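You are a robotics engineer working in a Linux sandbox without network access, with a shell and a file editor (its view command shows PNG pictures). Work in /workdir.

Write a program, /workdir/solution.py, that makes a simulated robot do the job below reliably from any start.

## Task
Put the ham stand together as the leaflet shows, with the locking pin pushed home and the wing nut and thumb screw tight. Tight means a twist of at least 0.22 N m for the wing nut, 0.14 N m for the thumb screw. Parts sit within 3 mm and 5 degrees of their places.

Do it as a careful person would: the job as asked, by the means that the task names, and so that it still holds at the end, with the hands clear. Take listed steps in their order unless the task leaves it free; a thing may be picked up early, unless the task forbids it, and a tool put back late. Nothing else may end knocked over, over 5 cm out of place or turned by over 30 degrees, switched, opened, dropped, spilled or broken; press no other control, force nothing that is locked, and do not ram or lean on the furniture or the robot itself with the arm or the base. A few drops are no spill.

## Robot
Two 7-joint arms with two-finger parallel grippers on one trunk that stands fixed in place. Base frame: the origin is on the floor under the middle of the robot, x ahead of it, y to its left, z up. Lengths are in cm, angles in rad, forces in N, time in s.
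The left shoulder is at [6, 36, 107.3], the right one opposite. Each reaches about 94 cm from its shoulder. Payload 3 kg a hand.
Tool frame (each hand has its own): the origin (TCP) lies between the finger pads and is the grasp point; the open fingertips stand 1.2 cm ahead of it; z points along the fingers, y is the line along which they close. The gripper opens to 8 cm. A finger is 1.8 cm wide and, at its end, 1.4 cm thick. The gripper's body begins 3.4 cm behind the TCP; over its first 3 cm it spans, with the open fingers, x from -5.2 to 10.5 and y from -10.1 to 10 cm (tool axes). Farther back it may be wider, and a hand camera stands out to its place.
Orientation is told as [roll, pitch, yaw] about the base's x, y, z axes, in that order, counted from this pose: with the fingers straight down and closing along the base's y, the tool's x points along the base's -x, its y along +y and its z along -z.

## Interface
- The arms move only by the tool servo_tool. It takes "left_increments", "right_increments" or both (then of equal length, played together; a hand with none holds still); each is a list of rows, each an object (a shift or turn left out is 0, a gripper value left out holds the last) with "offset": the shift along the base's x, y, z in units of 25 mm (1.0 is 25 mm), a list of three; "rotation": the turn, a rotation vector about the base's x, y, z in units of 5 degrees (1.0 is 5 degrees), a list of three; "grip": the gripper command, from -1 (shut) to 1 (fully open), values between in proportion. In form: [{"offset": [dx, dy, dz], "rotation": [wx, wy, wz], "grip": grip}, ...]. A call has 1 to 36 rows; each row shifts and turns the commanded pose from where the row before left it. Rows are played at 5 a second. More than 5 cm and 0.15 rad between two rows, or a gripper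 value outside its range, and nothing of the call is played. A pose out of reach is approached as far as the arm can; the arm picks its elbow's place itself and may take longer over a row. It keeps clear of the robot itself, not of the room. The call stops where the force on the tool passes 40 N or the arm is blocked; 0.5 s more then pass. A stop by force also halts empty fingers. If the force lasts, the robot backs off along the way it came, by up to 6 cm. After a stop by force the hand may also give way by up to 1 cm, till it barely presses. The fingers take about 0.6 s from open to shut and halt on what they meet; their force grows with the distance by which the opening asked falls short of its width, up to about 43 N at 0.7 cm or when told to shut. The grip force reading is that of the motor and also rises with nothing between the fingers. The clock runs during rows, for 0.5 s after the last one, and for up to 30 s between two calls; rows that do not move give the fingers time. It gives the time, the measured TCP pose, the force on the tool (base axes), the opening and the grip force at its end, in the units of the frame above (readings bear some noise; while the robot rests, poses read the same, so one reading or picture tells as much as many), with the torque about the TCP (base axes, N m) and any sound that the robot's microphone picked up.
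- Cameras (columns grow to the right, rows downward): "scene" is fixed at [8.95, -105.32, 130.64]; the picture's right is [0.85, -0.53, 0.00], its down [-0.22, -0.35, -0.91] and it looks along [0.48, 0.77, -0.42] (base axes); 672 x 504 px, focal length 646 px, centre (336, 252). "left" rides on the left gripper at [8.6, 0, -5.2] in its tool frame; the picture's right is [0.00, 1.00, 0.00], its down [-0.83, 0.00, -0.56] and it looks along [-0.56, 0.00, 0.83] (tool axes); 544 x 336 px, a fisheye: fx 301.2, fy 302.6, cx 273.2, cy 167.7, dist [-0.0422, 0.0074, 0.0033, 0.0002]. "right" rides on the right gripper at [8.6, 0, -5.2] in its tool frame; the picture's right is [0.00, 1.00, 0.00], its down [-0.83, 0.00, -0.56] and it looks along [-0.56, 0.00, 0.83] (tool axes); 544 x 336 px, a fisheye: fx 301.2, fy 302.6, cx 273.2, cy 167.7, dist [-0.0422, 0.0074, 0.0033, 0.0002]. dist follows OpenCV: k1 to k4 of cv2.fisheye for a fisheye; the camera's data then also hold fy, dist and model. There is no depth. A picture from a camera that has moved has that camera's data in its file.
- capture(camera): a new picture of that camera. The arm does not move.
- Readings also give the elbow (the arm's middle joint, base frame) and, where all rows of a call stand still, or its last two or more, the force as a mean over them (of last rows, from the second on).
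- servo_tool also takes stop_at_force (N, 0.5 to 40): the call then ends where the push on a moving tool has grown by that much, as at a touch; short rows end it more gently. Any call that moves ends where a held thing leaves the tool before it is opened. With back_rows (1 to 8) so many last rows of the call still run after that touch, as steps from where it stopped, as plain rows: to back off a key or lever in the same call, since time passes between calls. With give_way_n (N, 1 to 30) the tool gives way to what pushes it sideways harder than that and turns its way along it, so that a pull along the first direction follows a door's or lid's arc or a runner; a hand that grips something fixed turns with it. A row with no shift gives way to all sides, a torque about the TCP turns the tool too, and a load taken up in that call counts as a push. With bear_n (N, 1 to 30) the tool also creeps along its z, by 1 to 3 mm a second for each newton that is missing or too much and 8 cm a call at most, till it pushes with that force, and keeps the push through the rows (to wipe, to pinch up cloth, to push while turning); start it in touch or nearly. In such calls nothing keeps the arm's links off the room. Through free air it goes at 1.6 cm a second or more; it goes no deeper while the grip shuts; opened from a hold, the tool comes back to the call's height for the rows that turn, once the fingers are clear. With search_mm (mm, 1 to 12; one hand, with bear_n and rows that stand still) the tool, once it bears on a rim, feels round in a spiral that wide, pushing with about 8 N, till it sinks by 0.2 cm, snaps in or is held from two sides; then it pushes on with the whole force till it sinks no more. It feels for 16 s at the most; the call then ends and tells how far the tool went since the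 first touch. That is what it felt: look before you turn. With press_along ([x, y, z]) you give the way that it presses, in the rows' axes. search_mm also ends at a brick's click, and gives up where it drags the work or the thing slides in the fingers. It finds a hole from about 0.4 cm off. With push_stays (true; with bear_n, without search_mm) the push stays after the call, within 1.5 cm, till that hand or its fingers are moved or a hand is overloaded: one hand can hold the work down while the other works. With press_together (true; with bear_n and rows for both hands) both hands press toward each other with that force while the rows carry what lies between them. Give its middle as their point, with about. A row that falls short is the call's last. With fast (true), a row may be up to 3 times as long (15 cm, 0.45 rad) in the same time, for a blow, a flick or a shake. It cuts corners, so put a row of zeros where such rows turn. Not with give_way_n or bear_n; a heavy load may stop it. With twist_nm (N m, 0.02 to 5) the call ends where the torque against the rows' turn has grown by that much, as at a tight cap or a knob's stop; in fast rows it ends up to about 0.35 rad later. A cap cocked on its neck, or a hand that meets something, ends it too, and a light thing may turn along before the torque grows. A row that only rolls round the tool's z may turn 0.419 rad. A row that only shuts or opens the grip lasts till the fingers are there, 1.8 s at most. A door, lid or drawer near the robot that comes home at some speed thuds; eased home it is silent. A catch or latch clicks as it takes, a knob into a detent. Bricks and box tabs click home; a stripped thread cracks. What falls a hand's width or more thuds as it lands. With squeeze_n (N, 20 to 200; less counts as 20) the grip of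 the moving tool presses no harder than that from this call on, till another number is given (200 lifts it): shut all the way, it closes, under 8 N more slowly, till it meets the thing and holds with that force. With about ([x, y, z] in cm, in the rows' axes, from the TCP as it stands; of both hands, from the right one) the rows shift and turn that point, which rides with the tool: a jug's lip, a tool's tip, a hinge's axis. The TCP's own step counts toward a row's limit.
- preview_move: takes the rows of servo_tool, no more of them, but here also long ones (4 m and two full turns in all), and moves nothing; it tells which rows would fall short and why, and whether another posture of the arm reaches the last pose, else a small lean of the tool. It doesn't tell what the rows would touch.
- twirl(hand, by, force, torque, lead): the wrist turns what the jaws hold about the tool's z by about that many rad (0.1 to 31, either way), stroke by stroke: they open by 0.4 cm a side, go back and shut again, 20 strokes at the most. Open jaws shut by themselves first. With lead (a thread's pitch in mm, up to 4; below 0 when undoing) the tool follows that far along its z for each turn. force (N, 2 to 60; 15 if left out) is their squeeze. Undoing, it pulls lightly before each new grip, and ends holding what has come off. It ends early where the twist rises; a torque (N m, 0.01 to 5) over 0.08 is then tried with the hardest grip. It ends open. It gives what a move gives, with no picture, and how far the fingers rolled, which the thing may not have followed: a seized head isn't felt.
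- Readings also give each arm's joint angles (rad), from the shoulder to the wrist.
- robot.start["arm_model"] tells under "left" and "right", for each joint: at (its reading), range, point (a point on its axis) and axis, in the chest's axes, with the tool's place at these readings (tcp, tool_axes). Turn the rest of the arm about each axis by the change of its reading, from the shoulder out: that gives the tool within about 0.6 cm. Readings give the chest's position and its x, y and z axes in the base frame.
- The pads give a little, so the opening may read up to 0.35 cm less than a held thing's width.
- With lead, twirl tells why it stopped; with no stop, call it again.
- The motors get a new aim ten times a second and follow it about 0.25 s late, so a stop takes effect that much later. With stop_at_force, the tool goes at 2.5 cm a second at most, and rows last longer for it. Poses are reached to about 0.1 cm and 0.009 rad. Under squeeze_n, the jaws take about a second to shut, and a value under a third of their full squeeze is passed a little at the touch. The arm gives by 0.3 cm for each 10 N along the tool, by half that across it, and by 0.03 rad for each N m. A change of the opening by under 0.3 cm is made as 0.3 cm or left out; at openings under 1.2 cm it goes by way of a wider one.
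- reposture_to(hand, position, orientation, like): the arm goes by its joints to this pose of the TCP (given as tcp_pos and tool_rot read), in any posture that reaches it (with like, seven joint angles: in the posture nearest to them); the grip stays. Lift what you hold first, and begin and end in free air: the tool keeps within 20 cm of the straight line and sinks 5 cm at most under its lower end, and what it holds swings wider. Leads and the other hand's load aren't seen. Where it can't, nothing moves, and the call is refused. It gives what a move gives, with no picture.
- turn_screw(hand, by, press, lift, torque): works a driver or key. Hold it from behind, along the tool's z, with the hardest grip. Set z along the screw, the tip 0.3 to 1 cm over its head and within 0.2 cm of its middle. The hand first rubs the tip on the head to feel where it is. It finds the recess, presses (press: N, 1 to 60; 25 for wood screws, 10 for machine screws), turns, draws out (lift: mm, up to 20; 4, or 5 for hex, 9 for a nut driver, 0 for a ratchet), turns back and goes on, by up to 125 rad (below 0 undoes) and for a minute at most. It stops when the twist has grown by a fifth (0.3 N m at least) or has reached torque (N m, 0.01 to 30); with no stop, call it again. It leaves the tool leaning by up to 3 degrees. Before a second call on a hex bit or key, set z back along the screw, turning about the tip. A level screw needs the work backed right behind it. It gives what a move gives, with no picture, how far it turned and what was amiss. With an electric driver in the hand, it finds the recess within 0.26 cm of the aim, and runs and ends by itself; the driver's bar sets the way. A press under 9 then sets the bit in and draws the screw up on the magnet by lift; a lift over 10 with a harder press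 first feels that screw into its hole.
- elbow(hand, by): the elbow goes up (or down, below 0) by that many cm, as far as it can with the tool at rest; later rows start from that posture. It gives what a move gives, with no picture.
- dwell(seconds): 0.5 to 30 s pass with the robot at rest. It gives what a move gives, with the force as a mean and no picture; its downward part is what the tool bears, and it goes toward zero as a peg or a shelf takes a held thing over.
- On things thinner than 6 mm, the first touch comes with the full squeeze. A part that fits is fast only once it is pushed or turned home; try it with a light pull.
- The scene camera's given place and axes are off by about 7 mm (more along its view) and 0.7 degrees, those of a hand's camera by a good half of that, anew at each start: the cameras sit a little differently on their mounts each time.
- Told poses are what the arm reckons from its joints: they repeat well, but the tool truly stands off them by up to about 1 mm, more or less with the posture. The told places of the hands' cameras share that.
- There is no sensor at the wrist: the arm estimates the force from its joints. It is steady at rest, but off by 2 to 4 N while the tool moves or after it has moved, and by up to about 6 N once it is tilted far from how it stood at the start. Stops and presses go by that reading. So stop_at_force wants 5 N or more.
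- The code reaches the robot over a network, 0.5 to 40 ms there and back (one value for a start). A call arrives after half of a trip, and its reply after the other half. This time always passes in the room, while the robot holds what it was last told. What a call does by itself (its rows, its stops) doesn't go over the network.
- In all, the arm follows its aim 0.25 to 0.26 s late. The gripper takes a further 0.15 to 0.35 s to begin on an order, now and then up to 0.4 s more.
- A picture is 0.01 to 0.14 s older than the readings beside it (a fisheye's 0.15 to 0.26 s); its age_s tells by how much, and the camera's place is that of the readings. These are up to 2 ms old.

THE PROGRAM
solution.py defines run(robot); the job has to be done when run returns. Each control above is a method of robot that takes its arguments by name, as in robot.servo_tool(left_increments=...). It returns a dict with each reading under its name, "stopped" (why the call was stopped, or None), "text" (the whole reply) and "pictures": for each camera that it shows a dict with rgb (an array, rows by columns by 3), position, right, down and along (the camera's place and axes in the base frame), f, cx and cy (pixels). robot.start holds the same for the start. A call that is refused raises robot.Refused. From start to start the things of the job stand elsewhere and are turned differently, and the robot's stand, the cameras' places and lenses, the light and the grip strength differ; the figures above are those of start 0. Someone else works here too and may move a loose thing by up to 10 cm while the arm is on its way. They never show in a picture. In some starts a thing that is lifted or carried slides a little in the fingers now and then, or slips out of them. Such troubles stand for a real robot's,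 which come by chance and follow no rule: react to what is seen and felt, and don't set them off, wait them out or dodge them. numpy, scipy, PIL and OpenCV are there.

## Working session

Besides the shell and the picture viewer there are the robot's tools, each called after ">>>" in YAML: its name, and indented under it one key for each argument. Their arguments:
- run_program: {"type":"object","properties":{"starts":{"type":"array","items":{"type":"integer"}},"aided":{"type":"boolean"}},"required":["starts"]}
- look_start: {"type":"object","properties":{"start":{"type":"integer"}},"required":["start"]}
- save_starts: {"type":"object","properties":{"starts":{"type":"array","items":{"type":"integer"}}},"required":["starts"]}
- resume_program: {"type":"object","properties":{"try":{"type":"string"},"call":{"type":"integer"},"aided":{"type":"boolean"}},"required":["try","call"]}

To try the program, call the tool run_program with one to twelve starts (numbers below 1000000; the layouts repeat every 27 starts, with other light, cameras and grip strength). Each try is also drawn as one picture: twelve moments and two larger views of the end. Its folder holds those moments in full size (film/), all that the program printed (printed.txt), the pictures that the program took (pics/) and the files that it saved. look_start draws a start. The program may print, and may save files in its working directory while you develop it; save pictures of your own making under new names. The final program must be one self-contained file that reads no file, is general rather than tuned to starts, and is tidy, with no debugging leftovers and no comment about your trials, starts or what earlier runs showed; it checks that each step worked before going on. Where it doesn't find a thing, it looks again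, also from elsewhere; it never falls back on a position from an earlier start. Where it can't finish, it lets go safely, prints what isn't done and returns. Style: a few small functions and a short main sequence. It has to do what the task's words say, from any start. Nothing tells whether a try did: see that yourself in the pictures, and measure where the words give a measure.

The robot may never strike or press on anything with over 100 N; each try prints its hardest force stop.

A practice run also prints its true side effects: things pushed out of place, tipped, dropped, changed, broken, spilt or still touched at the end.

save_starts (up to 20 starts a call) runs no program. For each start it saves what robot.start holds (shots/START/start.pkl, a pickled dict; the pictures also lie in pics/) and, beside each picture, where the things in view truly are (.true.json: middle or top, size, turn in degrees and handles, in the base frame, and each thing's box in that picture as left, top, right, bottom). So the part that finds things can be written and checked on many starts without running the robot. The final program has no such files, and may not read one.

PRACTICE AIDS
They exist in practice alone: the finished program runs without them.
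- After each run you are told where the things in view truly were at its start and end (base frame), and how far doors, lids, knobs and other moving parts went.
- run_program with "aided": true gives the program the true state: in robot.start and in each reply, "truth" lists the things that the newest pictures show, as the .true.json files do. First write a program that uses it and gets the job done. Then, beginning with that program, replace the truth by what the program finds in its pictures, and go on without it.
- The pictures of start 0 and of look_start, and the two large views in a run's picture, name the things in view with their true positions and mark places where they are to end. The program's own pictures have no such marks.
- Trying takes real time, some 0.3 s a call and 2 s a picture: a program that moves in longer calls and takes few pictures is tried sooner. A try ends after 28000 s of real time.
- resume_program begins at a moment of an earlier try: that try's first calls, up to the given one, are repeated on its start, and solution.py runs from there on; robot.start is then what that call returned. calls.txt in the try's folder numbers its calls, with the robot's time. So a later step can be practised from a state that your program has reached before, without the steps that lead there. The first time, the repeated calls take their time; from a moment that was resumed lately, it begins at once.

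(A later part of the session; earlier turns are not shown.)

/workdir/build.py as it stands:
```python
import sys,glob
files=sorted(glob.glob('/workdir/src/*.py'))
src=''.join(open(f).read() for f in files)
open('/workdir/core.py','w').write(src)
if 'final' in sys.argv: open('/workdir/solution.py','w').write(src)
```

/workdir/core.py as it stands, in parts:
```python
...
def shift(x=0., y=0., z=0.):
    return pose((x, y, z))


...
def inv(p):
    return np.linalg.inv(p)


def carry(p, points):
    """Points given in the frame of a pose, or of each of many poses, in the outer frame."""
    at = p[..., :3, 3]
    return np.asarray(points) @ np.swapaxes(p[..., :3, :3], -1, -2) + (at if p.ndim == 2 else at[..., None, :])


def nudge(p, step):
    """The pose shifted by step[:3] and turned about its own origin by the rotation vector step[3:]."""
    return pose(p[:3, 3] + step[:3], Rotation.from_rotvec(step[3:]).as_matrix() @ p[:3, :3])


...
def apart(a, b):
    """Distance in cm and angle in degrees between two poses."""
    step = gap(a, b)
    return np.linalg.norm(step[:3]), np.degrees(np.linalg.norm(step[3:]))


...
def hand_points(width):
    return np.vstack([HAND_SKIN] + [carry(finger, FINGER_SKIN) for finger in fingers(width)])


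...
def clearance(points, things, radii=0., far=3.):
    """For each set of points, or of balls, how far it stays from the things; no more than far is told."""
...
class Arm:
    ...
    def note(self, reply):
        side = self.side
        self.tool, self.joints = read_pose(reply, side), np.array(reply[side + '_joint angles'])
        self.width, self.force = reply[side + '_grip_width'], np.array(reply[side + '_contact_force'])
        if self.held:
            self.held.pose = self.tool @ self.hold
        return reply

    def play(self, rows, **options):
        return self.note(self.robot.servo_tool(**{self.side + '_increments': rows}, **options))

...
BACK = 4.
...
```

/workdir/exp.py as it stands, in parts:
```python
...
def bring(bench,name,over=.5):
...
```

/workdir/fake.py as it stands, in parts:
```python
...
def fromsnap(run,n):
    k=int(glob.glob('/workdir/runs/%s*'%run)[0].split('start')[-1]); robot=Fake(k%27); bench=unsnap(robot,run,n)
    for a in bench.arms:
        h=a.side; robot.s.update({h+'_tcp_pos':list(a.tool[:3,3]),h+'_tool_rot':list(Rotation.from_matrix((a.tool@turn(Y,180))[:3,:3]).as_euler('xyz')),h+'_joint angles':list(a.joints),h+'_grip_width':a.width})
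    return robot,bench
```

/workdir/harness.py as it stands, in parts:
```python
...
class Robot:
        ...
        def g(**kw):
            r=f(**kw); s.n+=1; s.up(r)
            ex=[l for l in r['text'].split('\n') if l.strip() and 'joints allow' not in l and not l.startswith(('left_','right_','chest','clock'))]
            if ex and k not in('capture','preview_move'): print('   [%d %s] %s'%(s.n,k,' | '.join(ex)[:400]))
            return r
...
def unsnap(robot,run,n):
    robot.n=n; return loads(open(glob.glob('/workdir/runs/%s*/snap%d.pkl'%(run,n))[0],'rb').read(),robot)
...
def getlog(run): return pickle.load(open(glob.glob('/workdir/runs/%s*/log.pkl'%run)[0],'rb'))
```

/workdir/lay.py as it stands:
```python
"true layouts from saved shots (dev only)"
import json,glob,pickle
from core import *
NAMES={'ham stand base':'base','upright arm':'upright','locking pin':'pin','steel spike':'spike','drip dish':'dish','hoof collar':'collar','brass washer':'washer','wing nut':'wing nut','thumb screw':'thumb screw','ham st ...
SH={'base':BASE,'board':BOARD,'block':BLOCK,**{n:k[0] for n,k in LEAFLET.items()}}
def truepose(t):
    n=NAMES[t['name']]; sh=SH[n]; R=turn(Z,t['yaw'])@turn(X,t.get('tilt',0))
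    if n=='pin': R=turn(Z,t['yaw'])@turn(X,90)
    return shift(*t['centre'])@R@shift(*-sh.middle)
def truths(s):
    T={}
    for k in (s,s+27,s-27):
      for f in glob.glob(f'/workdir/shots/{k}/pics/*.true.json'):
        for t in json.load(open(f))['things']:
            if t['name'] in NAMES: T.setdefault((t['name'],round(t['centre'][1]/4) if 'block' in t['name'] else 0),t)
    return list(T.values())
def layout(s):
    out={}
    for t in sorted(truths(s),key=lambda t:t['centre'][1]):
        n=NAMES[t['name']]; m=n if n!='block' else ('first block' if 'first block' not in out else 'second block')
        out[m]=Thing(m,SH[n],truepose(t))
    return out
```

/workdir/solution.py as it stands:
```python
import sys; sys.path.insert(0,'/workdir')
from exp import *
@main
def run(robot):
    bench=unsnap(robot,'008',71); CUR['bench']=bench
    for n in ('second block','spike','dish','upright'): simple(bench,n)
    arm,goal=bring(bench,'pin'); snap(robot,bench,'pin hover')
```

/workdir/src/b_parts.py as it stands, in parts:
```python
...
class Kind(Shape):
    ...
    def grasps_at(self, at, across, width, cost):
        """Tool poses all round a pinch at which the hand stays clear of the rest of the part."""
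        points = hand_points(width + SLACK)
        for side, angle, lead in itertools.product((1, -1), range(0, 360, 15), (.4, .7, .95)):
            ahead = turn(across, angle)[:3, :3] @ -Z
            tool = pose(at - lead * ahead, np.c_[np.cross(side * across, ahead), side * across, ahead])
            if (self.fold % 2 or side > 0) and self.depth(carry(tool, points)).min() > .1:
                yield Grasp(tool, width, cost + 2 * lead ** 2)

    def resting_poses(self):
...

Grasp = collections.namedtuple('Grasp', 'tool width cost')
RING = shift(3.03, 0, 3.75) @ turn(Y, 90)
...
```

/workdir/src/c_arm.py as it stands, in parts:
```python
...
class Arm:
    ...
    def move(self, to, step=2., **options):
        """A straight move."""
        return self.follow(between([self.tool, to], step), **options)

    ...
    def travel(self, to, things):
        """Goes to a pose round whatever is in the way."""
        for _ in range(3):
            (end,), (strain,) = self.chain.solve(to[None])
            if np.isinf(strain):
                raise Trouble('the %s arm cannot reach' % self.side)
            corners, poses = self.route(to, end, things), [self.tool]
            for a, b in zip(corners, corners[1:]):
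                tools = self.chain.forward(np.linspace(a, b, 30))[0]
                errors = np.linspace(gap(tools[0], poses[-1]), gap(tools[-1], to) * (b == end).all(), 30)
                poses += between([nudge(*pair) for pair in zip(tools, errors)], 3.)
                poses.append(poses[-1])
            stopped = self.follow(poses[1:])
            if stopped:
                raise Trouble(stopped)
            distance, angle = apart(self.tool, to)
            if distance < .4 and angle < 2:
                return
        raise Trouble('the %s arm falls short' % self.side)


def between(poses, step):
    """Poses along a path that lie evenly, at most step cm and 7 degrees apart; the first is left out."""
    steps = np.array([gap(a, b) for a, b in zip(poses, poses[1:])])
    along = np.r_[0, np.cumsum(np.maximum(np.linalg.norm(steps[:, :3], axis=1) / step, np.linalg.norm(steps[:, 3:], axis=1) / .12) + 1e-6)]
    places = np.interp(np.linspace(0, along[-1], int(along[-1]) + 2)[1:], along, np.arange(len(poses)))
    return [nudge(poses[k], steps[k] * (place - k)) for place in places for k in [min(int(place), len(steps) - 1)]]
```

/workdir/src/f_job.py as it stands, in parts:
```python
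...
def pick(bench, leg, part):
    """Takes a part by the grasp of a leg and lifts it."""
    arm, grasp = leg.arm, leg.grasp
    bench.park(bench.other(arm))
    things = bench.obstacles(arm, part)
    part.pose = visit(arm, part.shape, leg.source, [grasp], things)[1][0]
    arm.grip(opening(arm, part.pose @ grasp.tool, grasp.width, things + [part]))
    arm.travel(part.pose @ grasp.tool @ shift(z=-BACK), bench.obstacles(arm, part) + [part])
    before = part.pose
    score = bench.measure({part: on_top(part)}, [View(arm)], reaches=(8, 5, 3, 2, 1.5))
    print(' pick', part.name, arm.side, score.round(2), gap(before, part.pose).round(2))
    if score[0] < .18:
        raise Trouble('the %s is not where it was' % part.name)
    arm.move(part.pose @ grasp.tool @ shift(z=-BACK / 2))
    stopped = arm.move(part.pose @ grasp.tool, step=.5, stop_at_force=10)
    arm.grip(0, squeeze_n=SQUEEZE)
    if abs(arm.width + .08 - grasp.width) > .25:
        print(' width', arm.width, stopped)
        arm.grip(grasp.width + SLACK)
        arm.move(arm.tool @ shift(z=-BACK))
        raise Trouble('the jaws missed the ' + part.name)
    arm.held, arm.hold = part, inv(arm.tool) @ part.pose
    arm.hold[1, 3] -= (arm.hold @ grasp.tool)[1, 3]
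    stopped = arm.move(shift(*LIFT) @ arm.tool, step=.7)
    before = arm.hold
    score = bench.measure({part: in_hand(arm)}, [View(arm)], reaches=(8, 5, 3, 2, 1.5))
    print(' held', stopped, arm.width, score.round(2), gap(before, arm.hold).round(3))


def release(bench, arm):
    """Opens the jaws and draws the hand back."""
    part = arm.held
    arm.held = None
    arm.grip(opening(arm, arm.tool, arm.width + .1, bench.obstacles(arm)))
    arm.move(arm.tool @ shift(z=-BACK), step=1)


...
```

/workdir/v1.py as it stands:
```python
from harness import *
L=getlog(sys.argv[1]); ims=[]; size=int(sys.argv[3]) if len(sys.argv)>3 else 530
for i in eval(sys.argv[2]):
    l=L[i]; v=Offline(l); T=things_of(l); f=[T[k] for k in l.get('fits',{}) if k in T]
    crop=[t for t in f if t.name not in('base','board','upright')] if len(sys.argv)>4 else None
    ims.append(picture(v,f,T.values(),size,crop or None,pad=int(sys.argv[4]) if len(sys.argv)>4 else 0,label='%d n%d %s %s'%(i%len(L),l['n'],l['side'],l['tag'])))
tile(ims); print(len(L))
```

View /tmp/a.png

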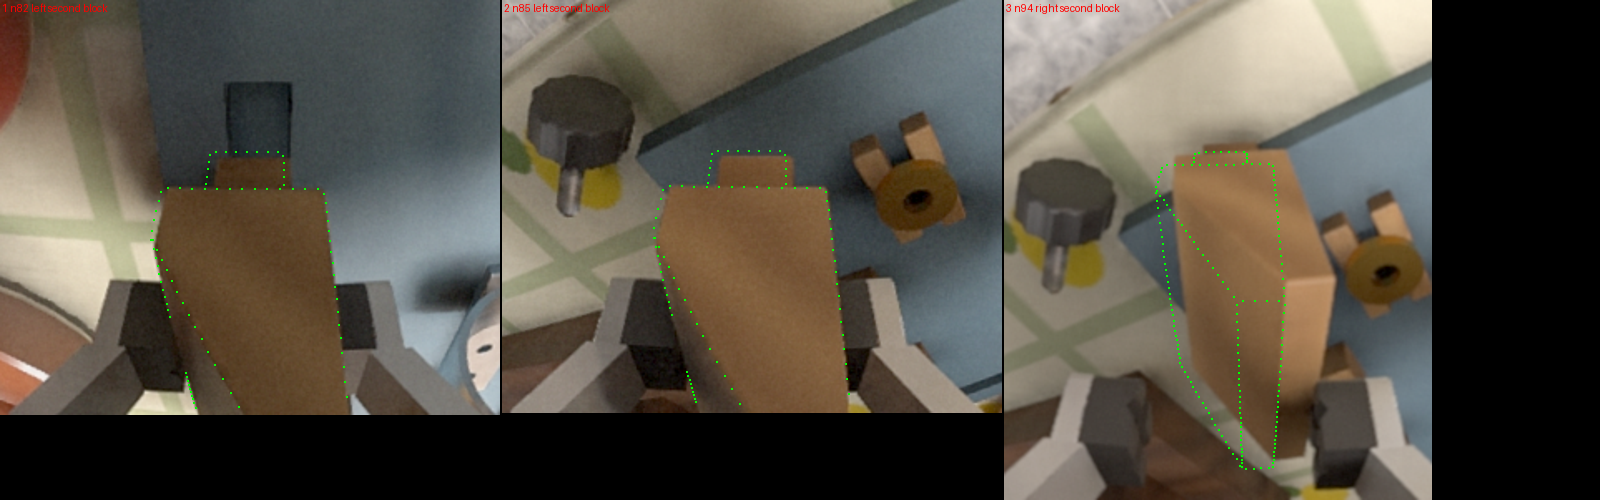

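```bash
cd /workdir; cat > t11.py <<'E'
from fake import *
import exp
robot,bench=fromsnap('008',71)
_f=Arm.follow
def follow(s,poses,**k):
    if len(poses)>6 and s.side=='right' and not s.held:
        b=bench.things['second block']
        print('path',len(poses))
        for p in poses[-9:]:
            print(carry(inv(b.pose),p[:3,3]), apart(p,poses[-1]), clearance(carry(p,hand_points(s.width))[None],[b]))
    return _f(s,poses,**k)
Arm.follow=follow
_pick=exp.pick
def pick(bench,leg,part): robot.want=leg.grasp.width; _pick(bench,leg,part)
exp.pick=pick
exp.bring(bench,'second block')
E
python t11.py 2>&1 | tail -40; ls runs/012_start10 runs/012_start10/film
```

```text
path 21
[ 55.803 -25.494  28.43 ] (np.float64(20.028854312430823), np.float64(0.6568145828082117)) [3.]
[ 57.865 -27.345  29.29 ] (np.float64(17.22410119371384), np.float64(0.6208112441668808)) [3.]
[ 59.822 -29.35   30.042] (np.float64(14.396032057113938), np.float64(0.5726655180990528)) [3.]
[ 61.661 -31.501  30.678] (np.float64(11.547155550788652), np.float64(0.508178374955379)) [3.]
[ 63.361 -33.797  31.182] (np.float64(8.678585135939743), np.float64(0.422160563740198)) [3.]
[ 64.912 -36.221  31.547] (np.float64(5.795175047264293), np.float64(0.31161767369979326)) [3.]
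[ 66.295 -38.762  31.756] (np.float64(2.9005954939028085), np.float64(0.17197469888196706)) [3.]
[ 67.5 -41.4  31.8] (np.float64(0.0), np.float64(0.0)) [3.]
[ 67.5 -41.4  31.8] (np.float64(0.0), np.float64(0.0)) [3.]
 pick second block left [0.5] [0. 0. 0. 0. 0. 0.]
 held None 2.52 [0.5] [-0.  0.  0.  0.  0. -0.]
 down [0.5] [ 0.  0.  0. -0.  0. -0.]
 stood None [ 0.   0.  -0.1 -0.   0.  -0. ] [0. 0. 0.]
path 26
[-12.023  12.329  16.774] (np.float64(20.692986467630146), np.float64(7.604401808227997)) [3.]
[-10.59   10.217  15.251] (np.float64(17.763861963672422), np.float64(6.573429074156152)) [3.]
[-9.051  8.215 13.684] (np.float64(14.821915844195019), np.float64(5.527976162596325)) [3.]
[-7.411  6.328 12.076] (np.float64(11.869575701950923), np.float64(4.465406436436494)) [3.]
[-5.679  4.56  10.431] (np.float64(8.909121447790353), np.float64(3.3833547725882007)) [3.]
[-3.861  2.913  8.752] (np.float64(5.942701593322338), np.float64(2.279691847277102)) [2.975]
[-1.966  1.393  7.041] (np.float64(2.9723495662873343), np.float64(1.152491328211875)) [1.278]
[ 0.  -0.   5.3] (np.float64(0.0), np.float64(0.0)) [0.4]
[ 0.  -0.   5.3] (np.float64(0.0), np.float64(0.0)) [0.4]
 pick second block right [0.5] [0. 0. 0. 0. 0. 0.]
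 held None 2.52 [0.5] [ 0.  0.  0. -0.  0. -0.]
 hover [0.5 0.5] [ 0.  0.  0.  0.  0. -0.] [0. 0. 0. 0. 0. 0.]
 hover [0.5 0.5] [-0.  0. -0. -0. -0.  0.] [0. 0. 0. 0. 0. 0.]
runs/012_start10:
calls.txt
film
film.png
log.pkl
pics
printed.txt
solution.py

runs/012_start10/film:
00_124s.png
01_124s.png
02_133s.png
03_133s.png
04_140s.png
05_140s.png
06_152s.png
07_152s.png
08_163s.png
09_163s.png
10_171s.png
11_171s.png
```

```bash
cd /workdir; python - <<'E'
s=open('src/c_arm.py').read()
s=s.replace("""                poses += between([nudge(*pair) for pair in zip(tools, errors)], 3.)
                poses.append(poses[-1])
""","""                poses += between([nudge(*pair) for pair in zip(tools, errors)], 3.)
""")
s=s.replace('''    """Poses along a path that lie evenly, at most step cm and 7 degrees apart; the first is left out."""
''','''    """Poses along a path, at most step cm and 7 degrees apart and closer at its ends; the first is left out."""
''')
s=s.replace("""    places = np.interp(np.linspace(0, along[-1], int(along[-1]) + 2)[1:], along, np.arange(len(poses)))
""","""    for count in itertools.count(max(1, int(along[-1]))):
        pace = np.minimum(np.minimum(np.arange(count) + 1, count - np.arange(count)) * max(.3, .6 / step), 1)
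        if pace.sum() >= along[-1]:
            break
    places = np.interp(np.cumsum(pace) / pace.sum() * along[-1], along, np.arange(len(poses)))
""")
open('src/c_arm.py','w').write(s)
s=open('src/b_parts.py').read()
s=s.replace("""                yield Grasp(tool, width, cost + 2 * lead ** 2)
""","""                back = max(3.5, 2.5 - carry(inv(tool), self.skin)[abs(carry(inv(tool), self.skin)[:, 0]) < 2.2, 2].min())
                yield Grasp(tool, width, back, cost + 2 * lead ** 2)
""").replace("'tool width cost'","'tool width back cost'")
open('src/b_parts.py','w').write(s)
s=open('src/f_job.py').read()
s=s.replace("grasp.tool @ shift(z=-BACK), bench","grasp.tool @ shift(z=-grasp.back), bench")
s=s.replace("arm.move(part.pose @ grasp.tool @ shift(z=-BACK / 2))","arm.move(part.pose @ grasp.tool @ shift(z=-grasp.back))\n    arm.move(part.pose @ grasp.tool @ shift(z=-2), step=.7)")
s=s.replace("    arm.move(arm.tool @ shift(z=-BACK), step=1)","    points = carry(inv(arm.tool) @ part.pose, part.shape.skin)\n    arm.move(arm.tool @ shift(z=min(-3.5, points[abs(points[:, 0]) < 2.2, 2].min() - 2.5)), step=1)")
open('src/f_job.py','w').write(s)
E
python build.py; python t11.py 2>&1 | tail -16
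```

```text
 down [0.5] [ 0. -0.  0.  0. -0.  0.]
 stood None [-0.   0.  -0.1 -0.   0.  -0. ] [0. 0. 0.]
path 27
[-11.794  12.328  17.826] (np.float64(20.205813056739387), np.float64(7.461316748329468)) [3.]
[-10.341  10.176  16.35 ] (np.float64(17.260141829668665), np.float64(6.416146731573226)) [3.]
[-8.779  8.135 14.828] (np.float64(14.30184059659147), np.float64(5.356899258970205)) [3.]
[-7.116  6.21  13.265] (np.float64(11.333385383320937), np.float64(4.280829726760156)) [3.]
[-5.357  4.403 11.664] (np.float64(8.357105161257882), np.float64(3.185473821827747)) [3.]
[-3.512  2.72  10.026] (np.float64(5.375198154656783), np.float64(2.0686117574255043)) [3.]
[-1.785  1.309  8.526] (np.float64(2.6884739727679103), np.float64(1.044265578763798)) [2.764]
[-0.595  0.436  7.509] (np.float64(0.896157990922639), np.float64(0.3480885262545991)) [1.755]
[ 0. -0.  7.] (np.float64(0.0), np.float64(0.0)) [1.25]
 pick second block right [0.5] [0. 0. 0. 0. 0. 0.]
 held None 2.52 [0.5] [ 0.  0.  0. -0. -0.  0.]
 hover [0.5 0.5] [-0. -0.  0. -0.  0. -0.] [0. 0. 0. 0. 0. 0.]
 hover [0.5 0.5] [-0.  0.  0. -0. -0.  0.] [0. 0. 0. 0. 0. 0.]
```

>>> resume_program:
  try: "008_start10"
  call: 71
  aided: true

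```text
start 10: the program ran to its end; ended at 359 s after 144 calls; force stops 0; side effects: ham pin is still touched; picture: runs/013_start10/film.png
truly, at the start (base frame, cm): ham stand base middle [72.8, -15.0, 83.5], turned -91.0 degrees; upright arm middle [80.0, 37.1, 92.4], turned -90.0 degrees; locking pin middle [65.7, 22.0, 83.2], turned -90.0 degrees; cradle block middle [81.4, 22.5, 83.6], turned -90.0 degrees; cradle block middle [81.4, 14.5, 83.6], turned -90.0 degrees; steel spike middle [74.5, 12.5, 82.9], turned -90.0 degrees; drip dish middle [63.7, 37.5, 82.4], turned -90.0 degrees; hoof collar middle [72.0, 31.5, 85.3], turned -90.0 degrees; brass washer middle [63.5, 16.2, 82.4], turned -90.0 degrees; wing nut middle [63.0, 27.5, 82.5], turned 0.0 degrees; thumb screw middle [58.0, 7.9, 81.5], turned -147.0 degrees; ham stand parts board middle [71.5, 27.0, 81.7], turned -90.0 degrees; coffee pot middle [69.0, 58.0, 90.0], turned -40.0 degrees
truly, at the end (base frame, cm): ham stand base middle [72.7, -15.0, 83.5], turned -91.0 degrees; upright arm middle [72.9, -3.9, 92.1], turned -91.0 degrees; locking pin middle [64.6, -1.2, 85.1], turned -91.0 degrees; cradle block middle [77.2, -27.6, 84.3], turned 89.0 degrees; cradle block middle [68.0, -27.5, 84.3], turned -91.0 degrees; steel spike middle [72.6, -27.5, 83.5], turned 89.0 degrees; drip dish middle [72.8, -15.2, 83.6], turned 89.0 degrees; hoof collar middle [72.0, 31.5, 85.3], turned -90.0 degrees; brass washer middle [63.5, 16.2, 82.4], turned -90.0 degrees; wing nut middle [63.0, 27.5, 82.5], turned 0.0 degrees; thumb screw middle [58.0, 7.9, 81.5], turned -147.0 degrees; ham stand parts board middle [71.5, 27.0, 81.7], turned -90.0 degrees; small clay dish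 middle [95.0, -5.0, 81.8], turned 180.0 degrees; ripe tomato middle [89.7, 18.0, 82.4], turned -150.0 degrees; ripe tomato middle [95.2, 11.1, 82.5], turned 180.0 degrees; ball of churro dough middle [90.8, -24.7, 82.2], turned 180.0 degrees
 0.    0.    0.  ]
 held None 2.26 [0.45] [-0.03   0.034 -0.014  0.003 -0.007  0.004]
 hover [0.41 0.43] [-0.019  0.004 -0.003 -0.001 -0.004 -0.001] [-0.167  0.018  0.05   0.    -0.     0.006]
 hover [0.47 0.48] [-0.001  0.006 -0.001 -0.001 -0.001 -0.001] [ 0.027  0.011  0.033  0.002  0.    -0.002]
   [137 servo_tool] stopped in row 4 (right hand): the force on the tool changed by as much as was asked; the commanded pose now lies on the row's line, as far along as the tool got
 seat spike stopped in row 4 (right hand): the force on the tool changed by as much as was asked; the commanded pose now lies on the row's line, as far along as the tool got [ 0.119 -0.021  2.041 -0.003 -0.012 -0.001] [ 0.6  1.3 -1.4]
 after [0.536] [ 0.027  0.036 -0.156 -0.    -0.009 -0.   ]
== snap 143 spike
 pick dish left [0.5] [ 0.03 -0.09  0.04 -0.    0.    0.  ]
 held None 6.96 [0.41] [ 0.023  0.045 -0.025 -0.002 -0.012 -0.007]
 hover [0.24 0.78] [-0.036  0.003  0.009 -0.001 -0.016  0.004] [-0.065  0.008 -0.008  0.002  0.    -0.005]
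 hover [0.22 0.78] [-0.007  0.005  0.017 -0.001 -0.003  0.001] [ 0.008  0.003 -0.011  0.001 -0.     0.   ]
   [164 servo_tool] stopped in row 4 (left hand): the force on the tool changed by as much as was asked; the commanded pose now lies on the row's line, as far along as the tool got
 seat dish stopped in row 4 (left hand): the force on the tool changed by as much as was asked; the commanded pose now lies on the row's line, as far along as the tool got [ 0.003 -0.013  0.466 -0.006 -0.001 -0.003] [-0.8  2.3  0.2]
 after [0.383] [ 0.072  0.127  0.114 -0.047 -0.047  0.005]
== snap 170 dish
 pick upright left [0.55] [-0.04 -0.2   0.02 -0.    0.   -0.  ]
 held None 3.0 [0.57] [ 0.043  0.024 -0.042  0.003  0.001  0.007]
 hover [0.5  0.68] [-0.015  0.008  0.001 -0.    -0.001 -0.   ] [-0.031 -0.002 -0.017 -0.001 -0.001 -0.002]
 hover [0.49 0.68] [-0.003  0.001  0.001 -0.     0.    -0.001] [-0.005  0.001 -0.009 -0.    -0.001 -0.   ]
 seat upright None [ 0.038 -0.02   0.053  0.001  0.001 -0.004] [-1.3 -0.8  1.5]
 after [0.41] [-0.018 -0.229 -0.014 -0.002  0.002 -0.001]
== snap 195 upright
 pick pin right [0.31] [-0.01 -0.03  0.    0.    0.   -0.  ]
 held None 1.86 [0.1] [ 0.018  0.015 -0.028 -0.001 -0.006 -0.004]
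 hover [0.13 0.53] [-0.002 -0.004 -0.015  0.    -0.004  0.001] [ 0.35   0.067  0.019 -0.003 -0.004 -0.001]
 hover [0.15 0.51] [-0.009  0.016 -0.025 -0.001 -0.007 -0.004] [-0.002  0.007  0.014 -0.    -0.002  0.001]
== snap 215 pin hover
real 231s
```

```bash
cd /workdir; cut -c1-220 runs/013_start10/printed.txt | head -22; python -c "
from harness import *
for i,l in enumerate(getlog('013')): print(i,l['n'],l['side'],l['tag'],l['held'],{k:round(v[1],2) for k,v in l.get('fits',{}).items()})"; python v1.py 013 "[5,7,8,12,14,15,17,19,21,-4,-3,-1]" 395 50
```

```text
 pick second block left [0.5] [-0.05 -0.13  0.03  0.   -0.   -0.  ]
 held None 2.54 [0.4] [ 0.119 -0.011 -0.071 -0.001  0.024  0.005]
 down [0.4] [-0.009 -0.002 -0.014 -0.002 -0.007  0.   ]
 stood None [0.03 0.02 0.13 0.   0.   0.  ] [-2.2  0.6  4.4]
 pick second block right [0.46] [ 0.19  0.02  0.01 -0.    0.    0.01]
 held None 2.56 [0.38] [ 0.16  -0.013 -0.074  0.001  0.025  0.002]
 hover [0.3  0.41] [ 0.018 -0.005  0.006 -0.003 -0.002 -0.   ] [-0.06   0.009 -0.003 -0.002  0.001 -0.003]
 hover [0.33 0.41] [ 0.003 -0.     0.003 -0.004  0.001 -0.   ] [ 0.024 -0.02   0.009 -0.001  0.    -0.002]
   [110 servo_tool] stopped in row 5 (right hand): the force on the tool changed by as much as was asked; the commanded pose now lies on the row's line, as far along as the tool got
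 seat second block stopped in row 5 (right hand): the force on the tool changed by as much as was asked; the commanded pose now lies on the row's line, as far along as the tool got [ 0.037  0.038  1.767  0.009 -0.002 -0.
 after [0.083] [ 0.06  -0.023  0.015 -0.001  0.009 -0.003]
== snap 116 second block
 pick spike right [0.47] [ 0.05 -0.07 -0.01  0.    0.    0.  ]
 held None 2.26 [0.45] [-0.03   0.034 -0.014  0.003 -0.007  0.004]
 hover [0.41 0.43] [-0.019  0.004 -0.003 -0.001 -0.004 -0.001] [-0.167  0.018  0.05   0.    -0.     0.006]
 hover [0.47 0.48] [-0.001  0.006 -0.001 -0.001 -0.001 -0.001] [ 0.027  0.011  0.033  0.002  0.    -0.002]
   [137 servo_tool] stopped in row 4 (right hand): the force on the tool changed by as much as was asked; the commanded pose now lies on the row's line, as far along as the tool got
 seat spike stopped in row 4 (right hand): the force on the tool changed by as much as was asked; the commanded pose now lies on the row's line, as far along as the tool got [ 0.119 -0.021  2.041 -0.003 -0.012 -0.001] [ 
 after [0.536] [ 0.027  0.036 -0.156 -0.    -0.009 -0.   ]
== snap 143 spike
 pick dish left [0.5] [ 0.03 -0.09  0.04 -0.    0.    0.  ]
 held None 6.96 [0.41] [ 0.023  0.045 -0.025 -0.002 -0.012 -0.007]
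0 76 left second block None {'second block': 0.5}
1 83 left second block second block {'second block': 0.4}
2 86 left second block second block {'second block': 0.4}
3 95 right second block None {'second block': 0.46}
4 102 right second block second block {'second block': 0.38}
5 105 right second block second block {'second block': 0.3, 'base': 0.41}
6 108 right second block second block {'second block': 0.33, 'base': 0.41}
7 112 right second block second block {}
8 116 right second block None {'second block': 0.08}
9 121 right spike None {'spike': 0.47}
10 128 right spike spike {'spike': 0.45}
11 132 right spike spike {'spike': 0.41, 'base': 0.43}
12 135 right spike spike {'spike': 0.47, 'base': 0.48}
13 139 right spike spike {}
14 143 right spike None {'spike': 0.54}
15 148 left dish None {'dish': 0.5}
16 155 left dish dish {'dish': 0.41}
17 159 left dish dish {'dish': 0.24, 'base': 0.78}
18 162 left dish dish {'dish': 0.22, 'base': 0.78}
19 166 left dish dish {}
20 170 left dish None {'dish': 0.38}
21 174 left upright None {'upright': 0.55}
22 181 left upright upright {'upright': 0.57}
23 184 left upright upright {'upright': 0.5, 'base': 0.68}
24 187 left upright upright {'upright': 0.49, 'base': 0.68}
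25 191 left upright upright {}
26 195 left upright None {'upright': 0.41}
27 201 right pin None {'pin': 0.31}
28 208 right pin pin {'pin': 0.1}
29 211 right pin pin {'pin': 0.13, 'base': 0.53}
30 214 right pin pin {'pin': 0.15, 'base': 0.51}
31
```

View /tmp/a.png

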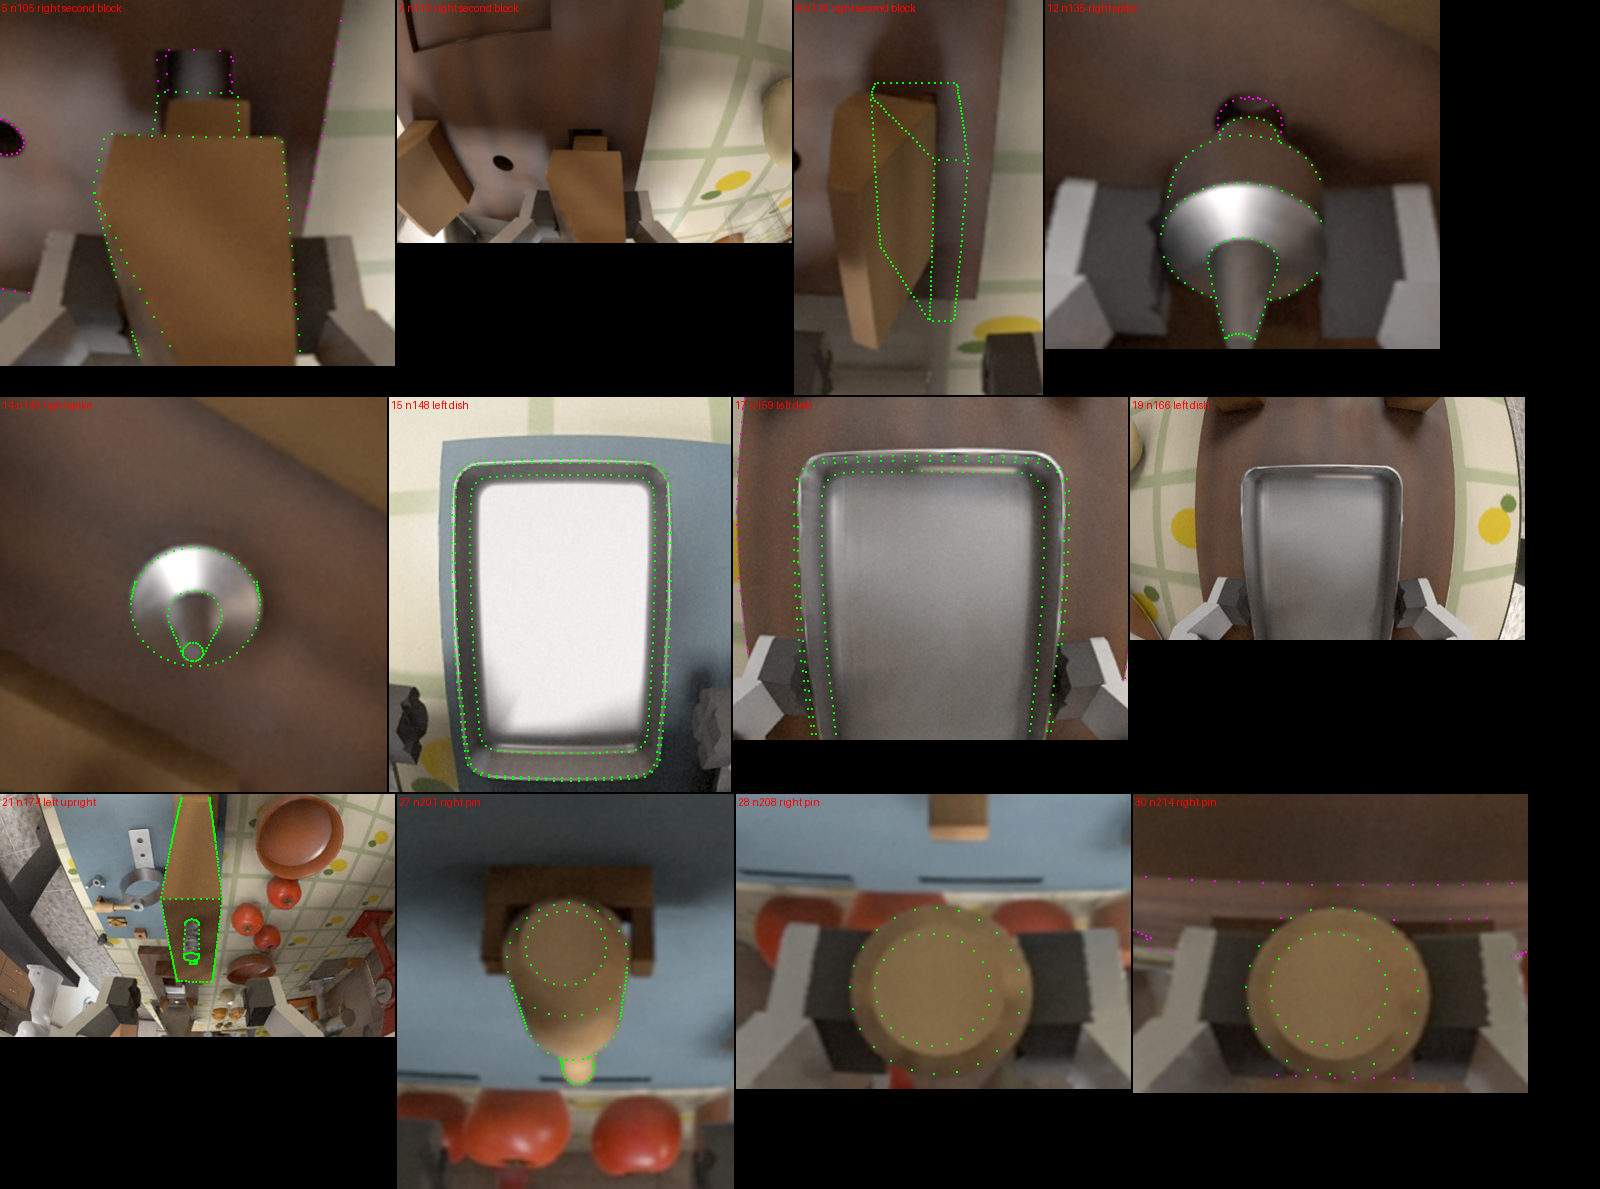

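```bash
cd /workdir; cat > solution.py <<'E'
import sys; sys.path.insert(0,'/workdir')
from exp import *
@main
def run(robot):
    bench=unsnap(robot,'013',215); CUR['bench']=bench
    arm=bench.arms[1]; arm.note(robot.start); T0=arm.tool
    print('tool',T0)
    def go(d,n=1,hold=0,**k):
        a=arm.tool; r=arm.play([dict(offset=list(np.array(d)/2.5/n))]*n+[{}]*hold,**k); g=gap(a,arm.tool); print(d,n,hold,'err',(g[:3]-d).round(3),np.degrees(g[3:]).round(2),'F',arm.force,'T',r['right_wrist_torque'],r['stopped'])
    go((-3,0,0),3); go((0,0,0)); 
    for d in ((0,0,1),(0,0,-1),(0,0,-1),(0,0,1),(0,1,0),(0,-1,0),(1,0,0),(-1,0,0)): go(d,3)
    for d in ((0,0,.05),(0,0,.05),(0,0,.05),(0,0,-.05),(0,0,-.05),(0,0,-.05),(0,.05,0),(0,.05,0),(0,.05,0),(0,-.05,0),(0,-.05,0),(0,-.05,0),(.05,0,0),(.05,0,0),(-.05,0,0),(-.05,0,0)): go(d)
    go((0,0,0),1,8)
    for f in (3,4,5,6): go((0,0,2),8,stop_at_force=f); go((0,0,-2),8,stop_at_force=f)
    print(gap(T0,arm.tool))
E
```

```text
(no output)
```

>>> resume_program:
  try: "013_start10"
  call: 215
  aided: true

```text
start 10: the program ran to its end; ended at 388 s after 35 calls; force stops 0; side effects: none; picture: runs/014_start10/film.png
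truly, at the start (base frame, cm): ham stand base middle [72.8, -15.0, 83.5], turned -91.0 degrees; upright arm middle [80.0, 37.1, 92.4], turned -90.0 degrees; locking pin middle [65.7, 22.0, 83.2], turned -90.0 degrees; cradle block middle [81.4, 22.5, 83.6], turned -90.0 degrees; cradle block middle [81.4, 14.5, 83.6], turned -90.0 degrees; steel spike middle [74.5, 12.5, 82.9], turned -90.0 degrees; drip dish middle [63.7, 37.5, 82.4], turned -90.0 degrees; hoof collar middle [72.0, 31.5, 85.3], turned -90.0 degrees; brass washer middle [63.5, 16.2, 82.4], turned -90.0 degrees; wing nut middle [63.0, 27.5, 82.5], turned 0.0 degrees; thumb screw middle [58.0, 7.9, 81.5], turned -147.0 degrees; ham stand parts board middle [71.5, 27.0, 81.7], turned -90.0 degrees; coffee pot middle [69.0, 58.0, 90.0], turned -40.0 degrees
truly, at the end (base frame, cm): ham stand base middle [72.8, -15.0, 83.5], turned -91.0 degrees; upright arm middle [72.9, -3.9, 92.0], turned -91.0 degrees; locking pin middle [65.7, 22.0, 83.2], turned -90.0 degrees; cradle block middle [66.7, -11.2, 84.1], turned 55.0 degrees; cradle block middle [68.1, -27.5, 84.3], turned -90.0 degrees; steel spike middle [74.5, 12.5, 82.9], turned -90.0 degrees; drip dish middle [73.8, -14.8, 84.8], turned 90.0 degrees; hoof collar middle [72.0, 31.5, 85.3], turned -90.0 degrees; brass washer middle [63.5, 16.2, 82.4], turned -90.0 degrees; wing nut middle [63.0, 27.5, 82.5], turned 0.0 degrees; thumb screw middle [58.0, 7.9, 81.5], turned -147.0 degrees; coffee pot middle [69.0, 58.0, 90.0], turned -40.0 degrees
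 2.5  0.4 -1.4] T [0.12, 0.07, 0.14] None
(0, 0, -0.05) 1 0 err [-0.01  0.01 -0.03] [ 0.08 -0.03  0.08] F [ 3.   0.4 -1.2] T [0.13, 0.12, 0.12] None
(0, 0, -0.05) 1 0 err [0.   0.   0.05] [-0.08  0.03 -0.08] F [ 3.1  0.4 -1.2] T [0.14, 0.12, 0.12] None
(0, 0.05, 0) 1 0 err [ 0.   -0.05  0.01] [ 0.04 -0.02  0.04] F [ 3.   0.4 -1.2] T [0.14, 0.11, 0.13] None
(0, 0.05, 0) 1 0 err [ 0.   -0.05 -0.01] [0. 0. 0.] F [ 3.1  0.4 -1.2] T [0.12, 0.12, 0.12] None
(0, 0.05, 0) 1 0 err [-0.07  0.04 -0.03] [0. 0. 0.] F [ 3.4  0.6 -1.4] T [0.13, 0.16, 0.08] None
(0, -0.05, 0) 1 0 err [0.   0.04 0.01] [0. 0. 0.] F [ 3.3  0.6 -1.4] T [0.13, 0.16, 0.09] None
(0, -0.05, 0) 1 0 err [ 0.06 -0.04  0.01] [0. 0. 0.] F [ 3.   1.6 -1.1] T [0.05, 0.23, 0.01] None
(0, -0.05, 0) 1 0 err [0.   0.06 0.  ] [-0.04  0.02 -0.04] F [ 3.   1.5 -1.1] T [0.05, 0.23, 0.01] None
(0.05, 0, 0) 1 0 err [ 0.01 -0.08  0.  ] [0. 0. 0.] F [ 2.8  1.5 -0.7] T [0.01, 0.27, 0.05] None
(0.05, 0, 0) 1 0 err [-0.05  0.01  0.  ] [0. 0. 0.] F [ 2.9  1.5 -0.7] T [0.01, 0.27, 0.04] None
(-0.05, 0, 0) 1 0 err [0.05 0.   0.  ] [0. 0. 0.] F [ 2.9  1.6 -0.7] T [0.02, 0.28, 0.04] None
(-0.05, 0, 0) 1 0 err [0.05 0.   0.  ] [0. 0. 0.] F [ 2.9  1.5 -0.7] T [0.02, 0.27, 0.05] None
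(0, 0, 0) 1 8 err [0. 0. 0.] [0. 0. 0.] F [ 2.9  1.5 -0.7] T [0.02, 0.28, 0.05] None
   [243 servo_tool] stopped in row 6 (right hand): the force on the tool changed by as much as was asked; the commanded pose now lies on the row's line, as far along as the tool got
(0, 0, 2) 8 0 err [-0.05  0.05 -0.93] [ 0.08 -0.03  0.08] F [ 1.  -0.6  0.1] T [0.12, 0.13, 0.25] stopped in row 6 (right hand): the force on the tool changed by as much as was asked; the commanded pose now lies on the row's line, as far along as the tool got
(0, 0, -2) 8 0 err [-0.01 -0.01 -0.05] [-0.08  0.03 -0.08] F [ 1.8 -0.3  1. ] T [0.18, 0.13, 0.25] None
(0, 0, 2) 8 0 err [-0.03  0.    0.03] [0. 0. 0.] F [ 2.2  0.3 -0.7] T [0.02, -0.04, 0.02] None
(0, 0, -2) 8 0 err [ 0.04 -0.03  0.02] [0. 0. 0.] F [1.8 0.4 0.3] T [0.2, 0.15, 0.11] None
(0, 0, 2) 8 0 err [-0.04 -0.01  0.01] [ 0.04 -0.02  0.04] F [ 2.4  0.  -1.1] T [0.03, 0.08, 0.12] None
(0, 0, -2) 8 0 err [0.01 0.01 0.  ] [-0.04  0.02 -0.04] F [2.4 0.5 1. ] T [0.01, 0.22, 0.07] None
(0, 0, 2) 8 0 err [0.   0.03 0.02] [ 0.08 -0.03  0.08] F [ 2.5 -0.8 -0.3] T [0.15, 0.21, 0.02] None
(0, 0, -2) 8 0 err [ 0.03  0.   -0.03] [-0.08  0.03 -0.08] F [2.3 0.1 0.8] T [0.16, 0.25, 0.14] None
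[-3.01  0.   -0.93  0.    0.    0.  ]
real 31s
```

```bash
cd /workdir; cut -c1-200 runs/014*/printed.txt
```

```text
tool [[  0.67   -0.346   0.657  68.89 ]
 [ -0.3    -0.936  -0.187  -5.98 ]
 [  0.679  -0.072  -0.73  118.57 ]
 [  0.      0.      0.      1.   ]]
(-3, 0, 0) 3 0 err [-0.04 -0.03  0.03] [-0.01 -0.12  0.04] F [ 3.1 -0.3 -2.9] T [0.04, -0.14, 0.13] None
(0, 0, 0) 1 0 err [ 0.01  0.01 -0.04] [ 0.01  0.12 -0.04] F [ 2.8  0.1 -2.5] T [0.0, -0.13, 0.11] None
(0, 0, 1) 3 0 err [ 0.01 -0.01 -0.06] [0. 0. 0.] F [ 1.5 -0.1 -1.4] T [0.15, -0.06, 0.07] None
(0, 0, -1) 3 0 err [-0.01  0.01  0.02] [ 0.04 -0.02  0.04] F [1.  0.4 0.7] T [0.09, 0.18, 0.19] None
(0, 0, -1) 3 0 err [-0.02  0.03  0.04] [-0.04  0.02 -0.04] F [ 1.7 -0.2 -0.6] T [0.11, 0.16, 0.12] None
(0, 0, 1) 3 0 err [ 0.02 -0.02 -0.01] [ 0.04 -0.02  0.04] F [ 2.5  0.5 -2.8] T [-0.08, 0.02, -0.06] None
(0, 1, 0) 3 0 err [ 0.01 -0.05 -0.01] [-0.04  0.02 -0.04] F [ 3.2 -0.6 -0.6] T [0.07, 0.2, 0.17] None
(0, -1, 0) 3 0 err [0.01 0.07 0.08] [ 0.04 -0.02  0.04] F [ 3.4  0.7 -1.5] T [-0.02, 0.18, 0.17] None
(1, 0, 0) 3 0 err [ 0.   -0.05 -0.09] [-0.04  0.02 -0.04] F [ 1.2  0.3 -2.6] T [0.04, 0.02, 0.14] None
(-1, 0, 0) 3 0 err [ 0.05 -0.01  0.02] [ 0.08 -0.03  0.08] F [ 2.8  0.3 -1.2] T [0.2, 0.12, 0.1] None
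(0, 0, 0.05) 1 0 err [-0.05  0.1  -0.04] [0. 0. 0.] F [ 2.9  0.2 -1.4] T [0.16, 0.09, 0.1] None
(0, 0, 0.05) 1 0 err [ 0.01 -0.03  0.05] [-0.08  0.03 -0.08] F [ 2.5  0.4 -1.4] T [0.13, 0.07, 0.14] None
(0, 0, 0.05) 1 0 err [ 0.    0.   -0.04] [ 0.08 -0.03  0.08] F [ 2.5  0.4 -1.4] T [0.12, 0.06, 0.14] None
(0, 0, -0.05) 1 0 err [0.   0.   0.04] [-0.08  0.03 -0.08] F [ 2.5  0.4 -1.4] T [0.12, 0.07, 0.14] None
(0, 0, -0.05) 1 0 err [-0.01  0.01 -0.03] [ 0.08 -0.03  0.08] F [ 3.   0.4 -1.2] T [0.13, 0.12, 0.12] None
(0, 0, -0.05) 1 0 err [0.   0.   0.05] [-0.08  0.03 -0.08] F [ 3.1  0.4 -1.2] T [0.14, 0.12, 0.12] None
(0, 0.05, 0) 1 0 err [ 0.   -0.05  0.01] [ 0.04 -0.02  0.04] F [ 3.   0.4 -1.2] T [0.14, 0.11, 0.13] None
(0, 0.05, 0) 1 0 err [ 0.   -0.05 -0.01] [0. 0. 0.] F [ 3.1  0.4 -1.2] T [0.12, 0.12, 0.12] None
(0, 0.05, 0) 1 0 err [-0.07  0.04 -0.03] [0. 0. 0.] F [ 3.4  0.6 -1.4] T [0.13, 0.16, 0.08] None
(0, -0.05, 0) 1 0 err [0.   0.04 0.01] [0. 0. 0.] F [ 3.3  0.6 -1.4] T [0.13, 0.16, 0.09] None
(0, -0.05, 0) 1 0 err [ 0.06 -0.04  0.01] [0. 0. 0.] F [ 3.   1.6 -1.1] T [0.05, 0.23, 0.01] None
(0, -0.05, 0) 1 0 err [0.   0.06 0.  ] [-0.04  0.02 -0.04] F [ 3.   1.5 -1.1] T [0.05, 0.23, 0.01] None
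(0.05, 0, 0) 1 0 err [ 0.01 -0.08  0.  ] [0. 0. 0.] F [ 2.8  1.5 -0.7] T [0.01, 0.27, 0.05] None
(0.05, 0, 0) 1 0 err [-0.05  0.01  0.  ] [0. 0. 0.] F [ 2.9  1.5 -0.7] T [0.01, 0.27, 0.04] None
(-0.05, 0, 0) 1 0 err [0.05 0.   0.  ] [0. 0. 0.] F [ 2.9  1.6 -0.7] T [0.02, 0.28, 0.04] None
(-0.05, 0, 0) 1 0 err [0.05 0.   0.  ] [0. 0. 0.] F [ 2.9  1.5 -0.7] T [0.02, 0.27, 0.05] None
(0, 0, 0) 1 8 err [0. 0. 0.] [0. 0. 0.] F [ 2.9  1.5 -0.7] T [0.02, 0.28, 0.05] None
   [243 servo_tool] stopped in row 6 (right hand): the force on the tool changed by as much as was asked; the commanded pose now lies on the row's line, as far along as the tool got
(0, 0, 2) 8 0 err [-0.05  0.05 -0.93] [ 0.08 -0.03  0.08] F [ 1.  -0.6  0.1] T [0.12, 0.13, 0.25] stopped in row 6 (right hand): the force on the tool changed by as much as was asked; the commanded po
(0, 0, -2) 8 0 err [-0.01 -0.01 -0.05] [-0.08  0.03 -0.08] F [ 1.8 -0.3  1. ] T [0.18, 0.13, 0.25] None
(0, 0, 2) 8 0 err [-0.03  0.    0.03] [0. 0. 0.] F [ 2.2  0.3 -0.7] T [0.02, -0.04, 0.02] None
(0, 0, -2) 8 0 err [ 0.04 -0.03  0.02] [0. 0. 0.] F [1.8 0.4 0.3] T [0.2, 0.15, 0.11] None
(0, 0, 2) 8 0 err [-0.04 -0.01  0.01] [ 0.04 -0.02  0.04] F [ 2.4  0.  -1.1] T [0.03, 0.08, 0.12] None
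(0, 0, -2) 8 0 err [0.01 0.01 0.  ] [-0.04  0.02 -0.04] F [2.4 0.5 1. ] T [0.01, 0.22, 0.07] None
(0, 0, 2) 8 0 err [0.   0.03 0.02] [ 0.08 -0.03  0.08] F [ 2.5 -0.8 -0.3] T [0.15, 0.21, 0.02] None
(0, 0, -2) 8 0 err [ 0.03  0.   -0.03] [-0.08  0.03 -0.08] F [2.3 0.1 0.8] T [0.16, 0.25, 0.14] None
[-3.01  0.   -0.93  0.    0.    0.  ]
real 31s
```

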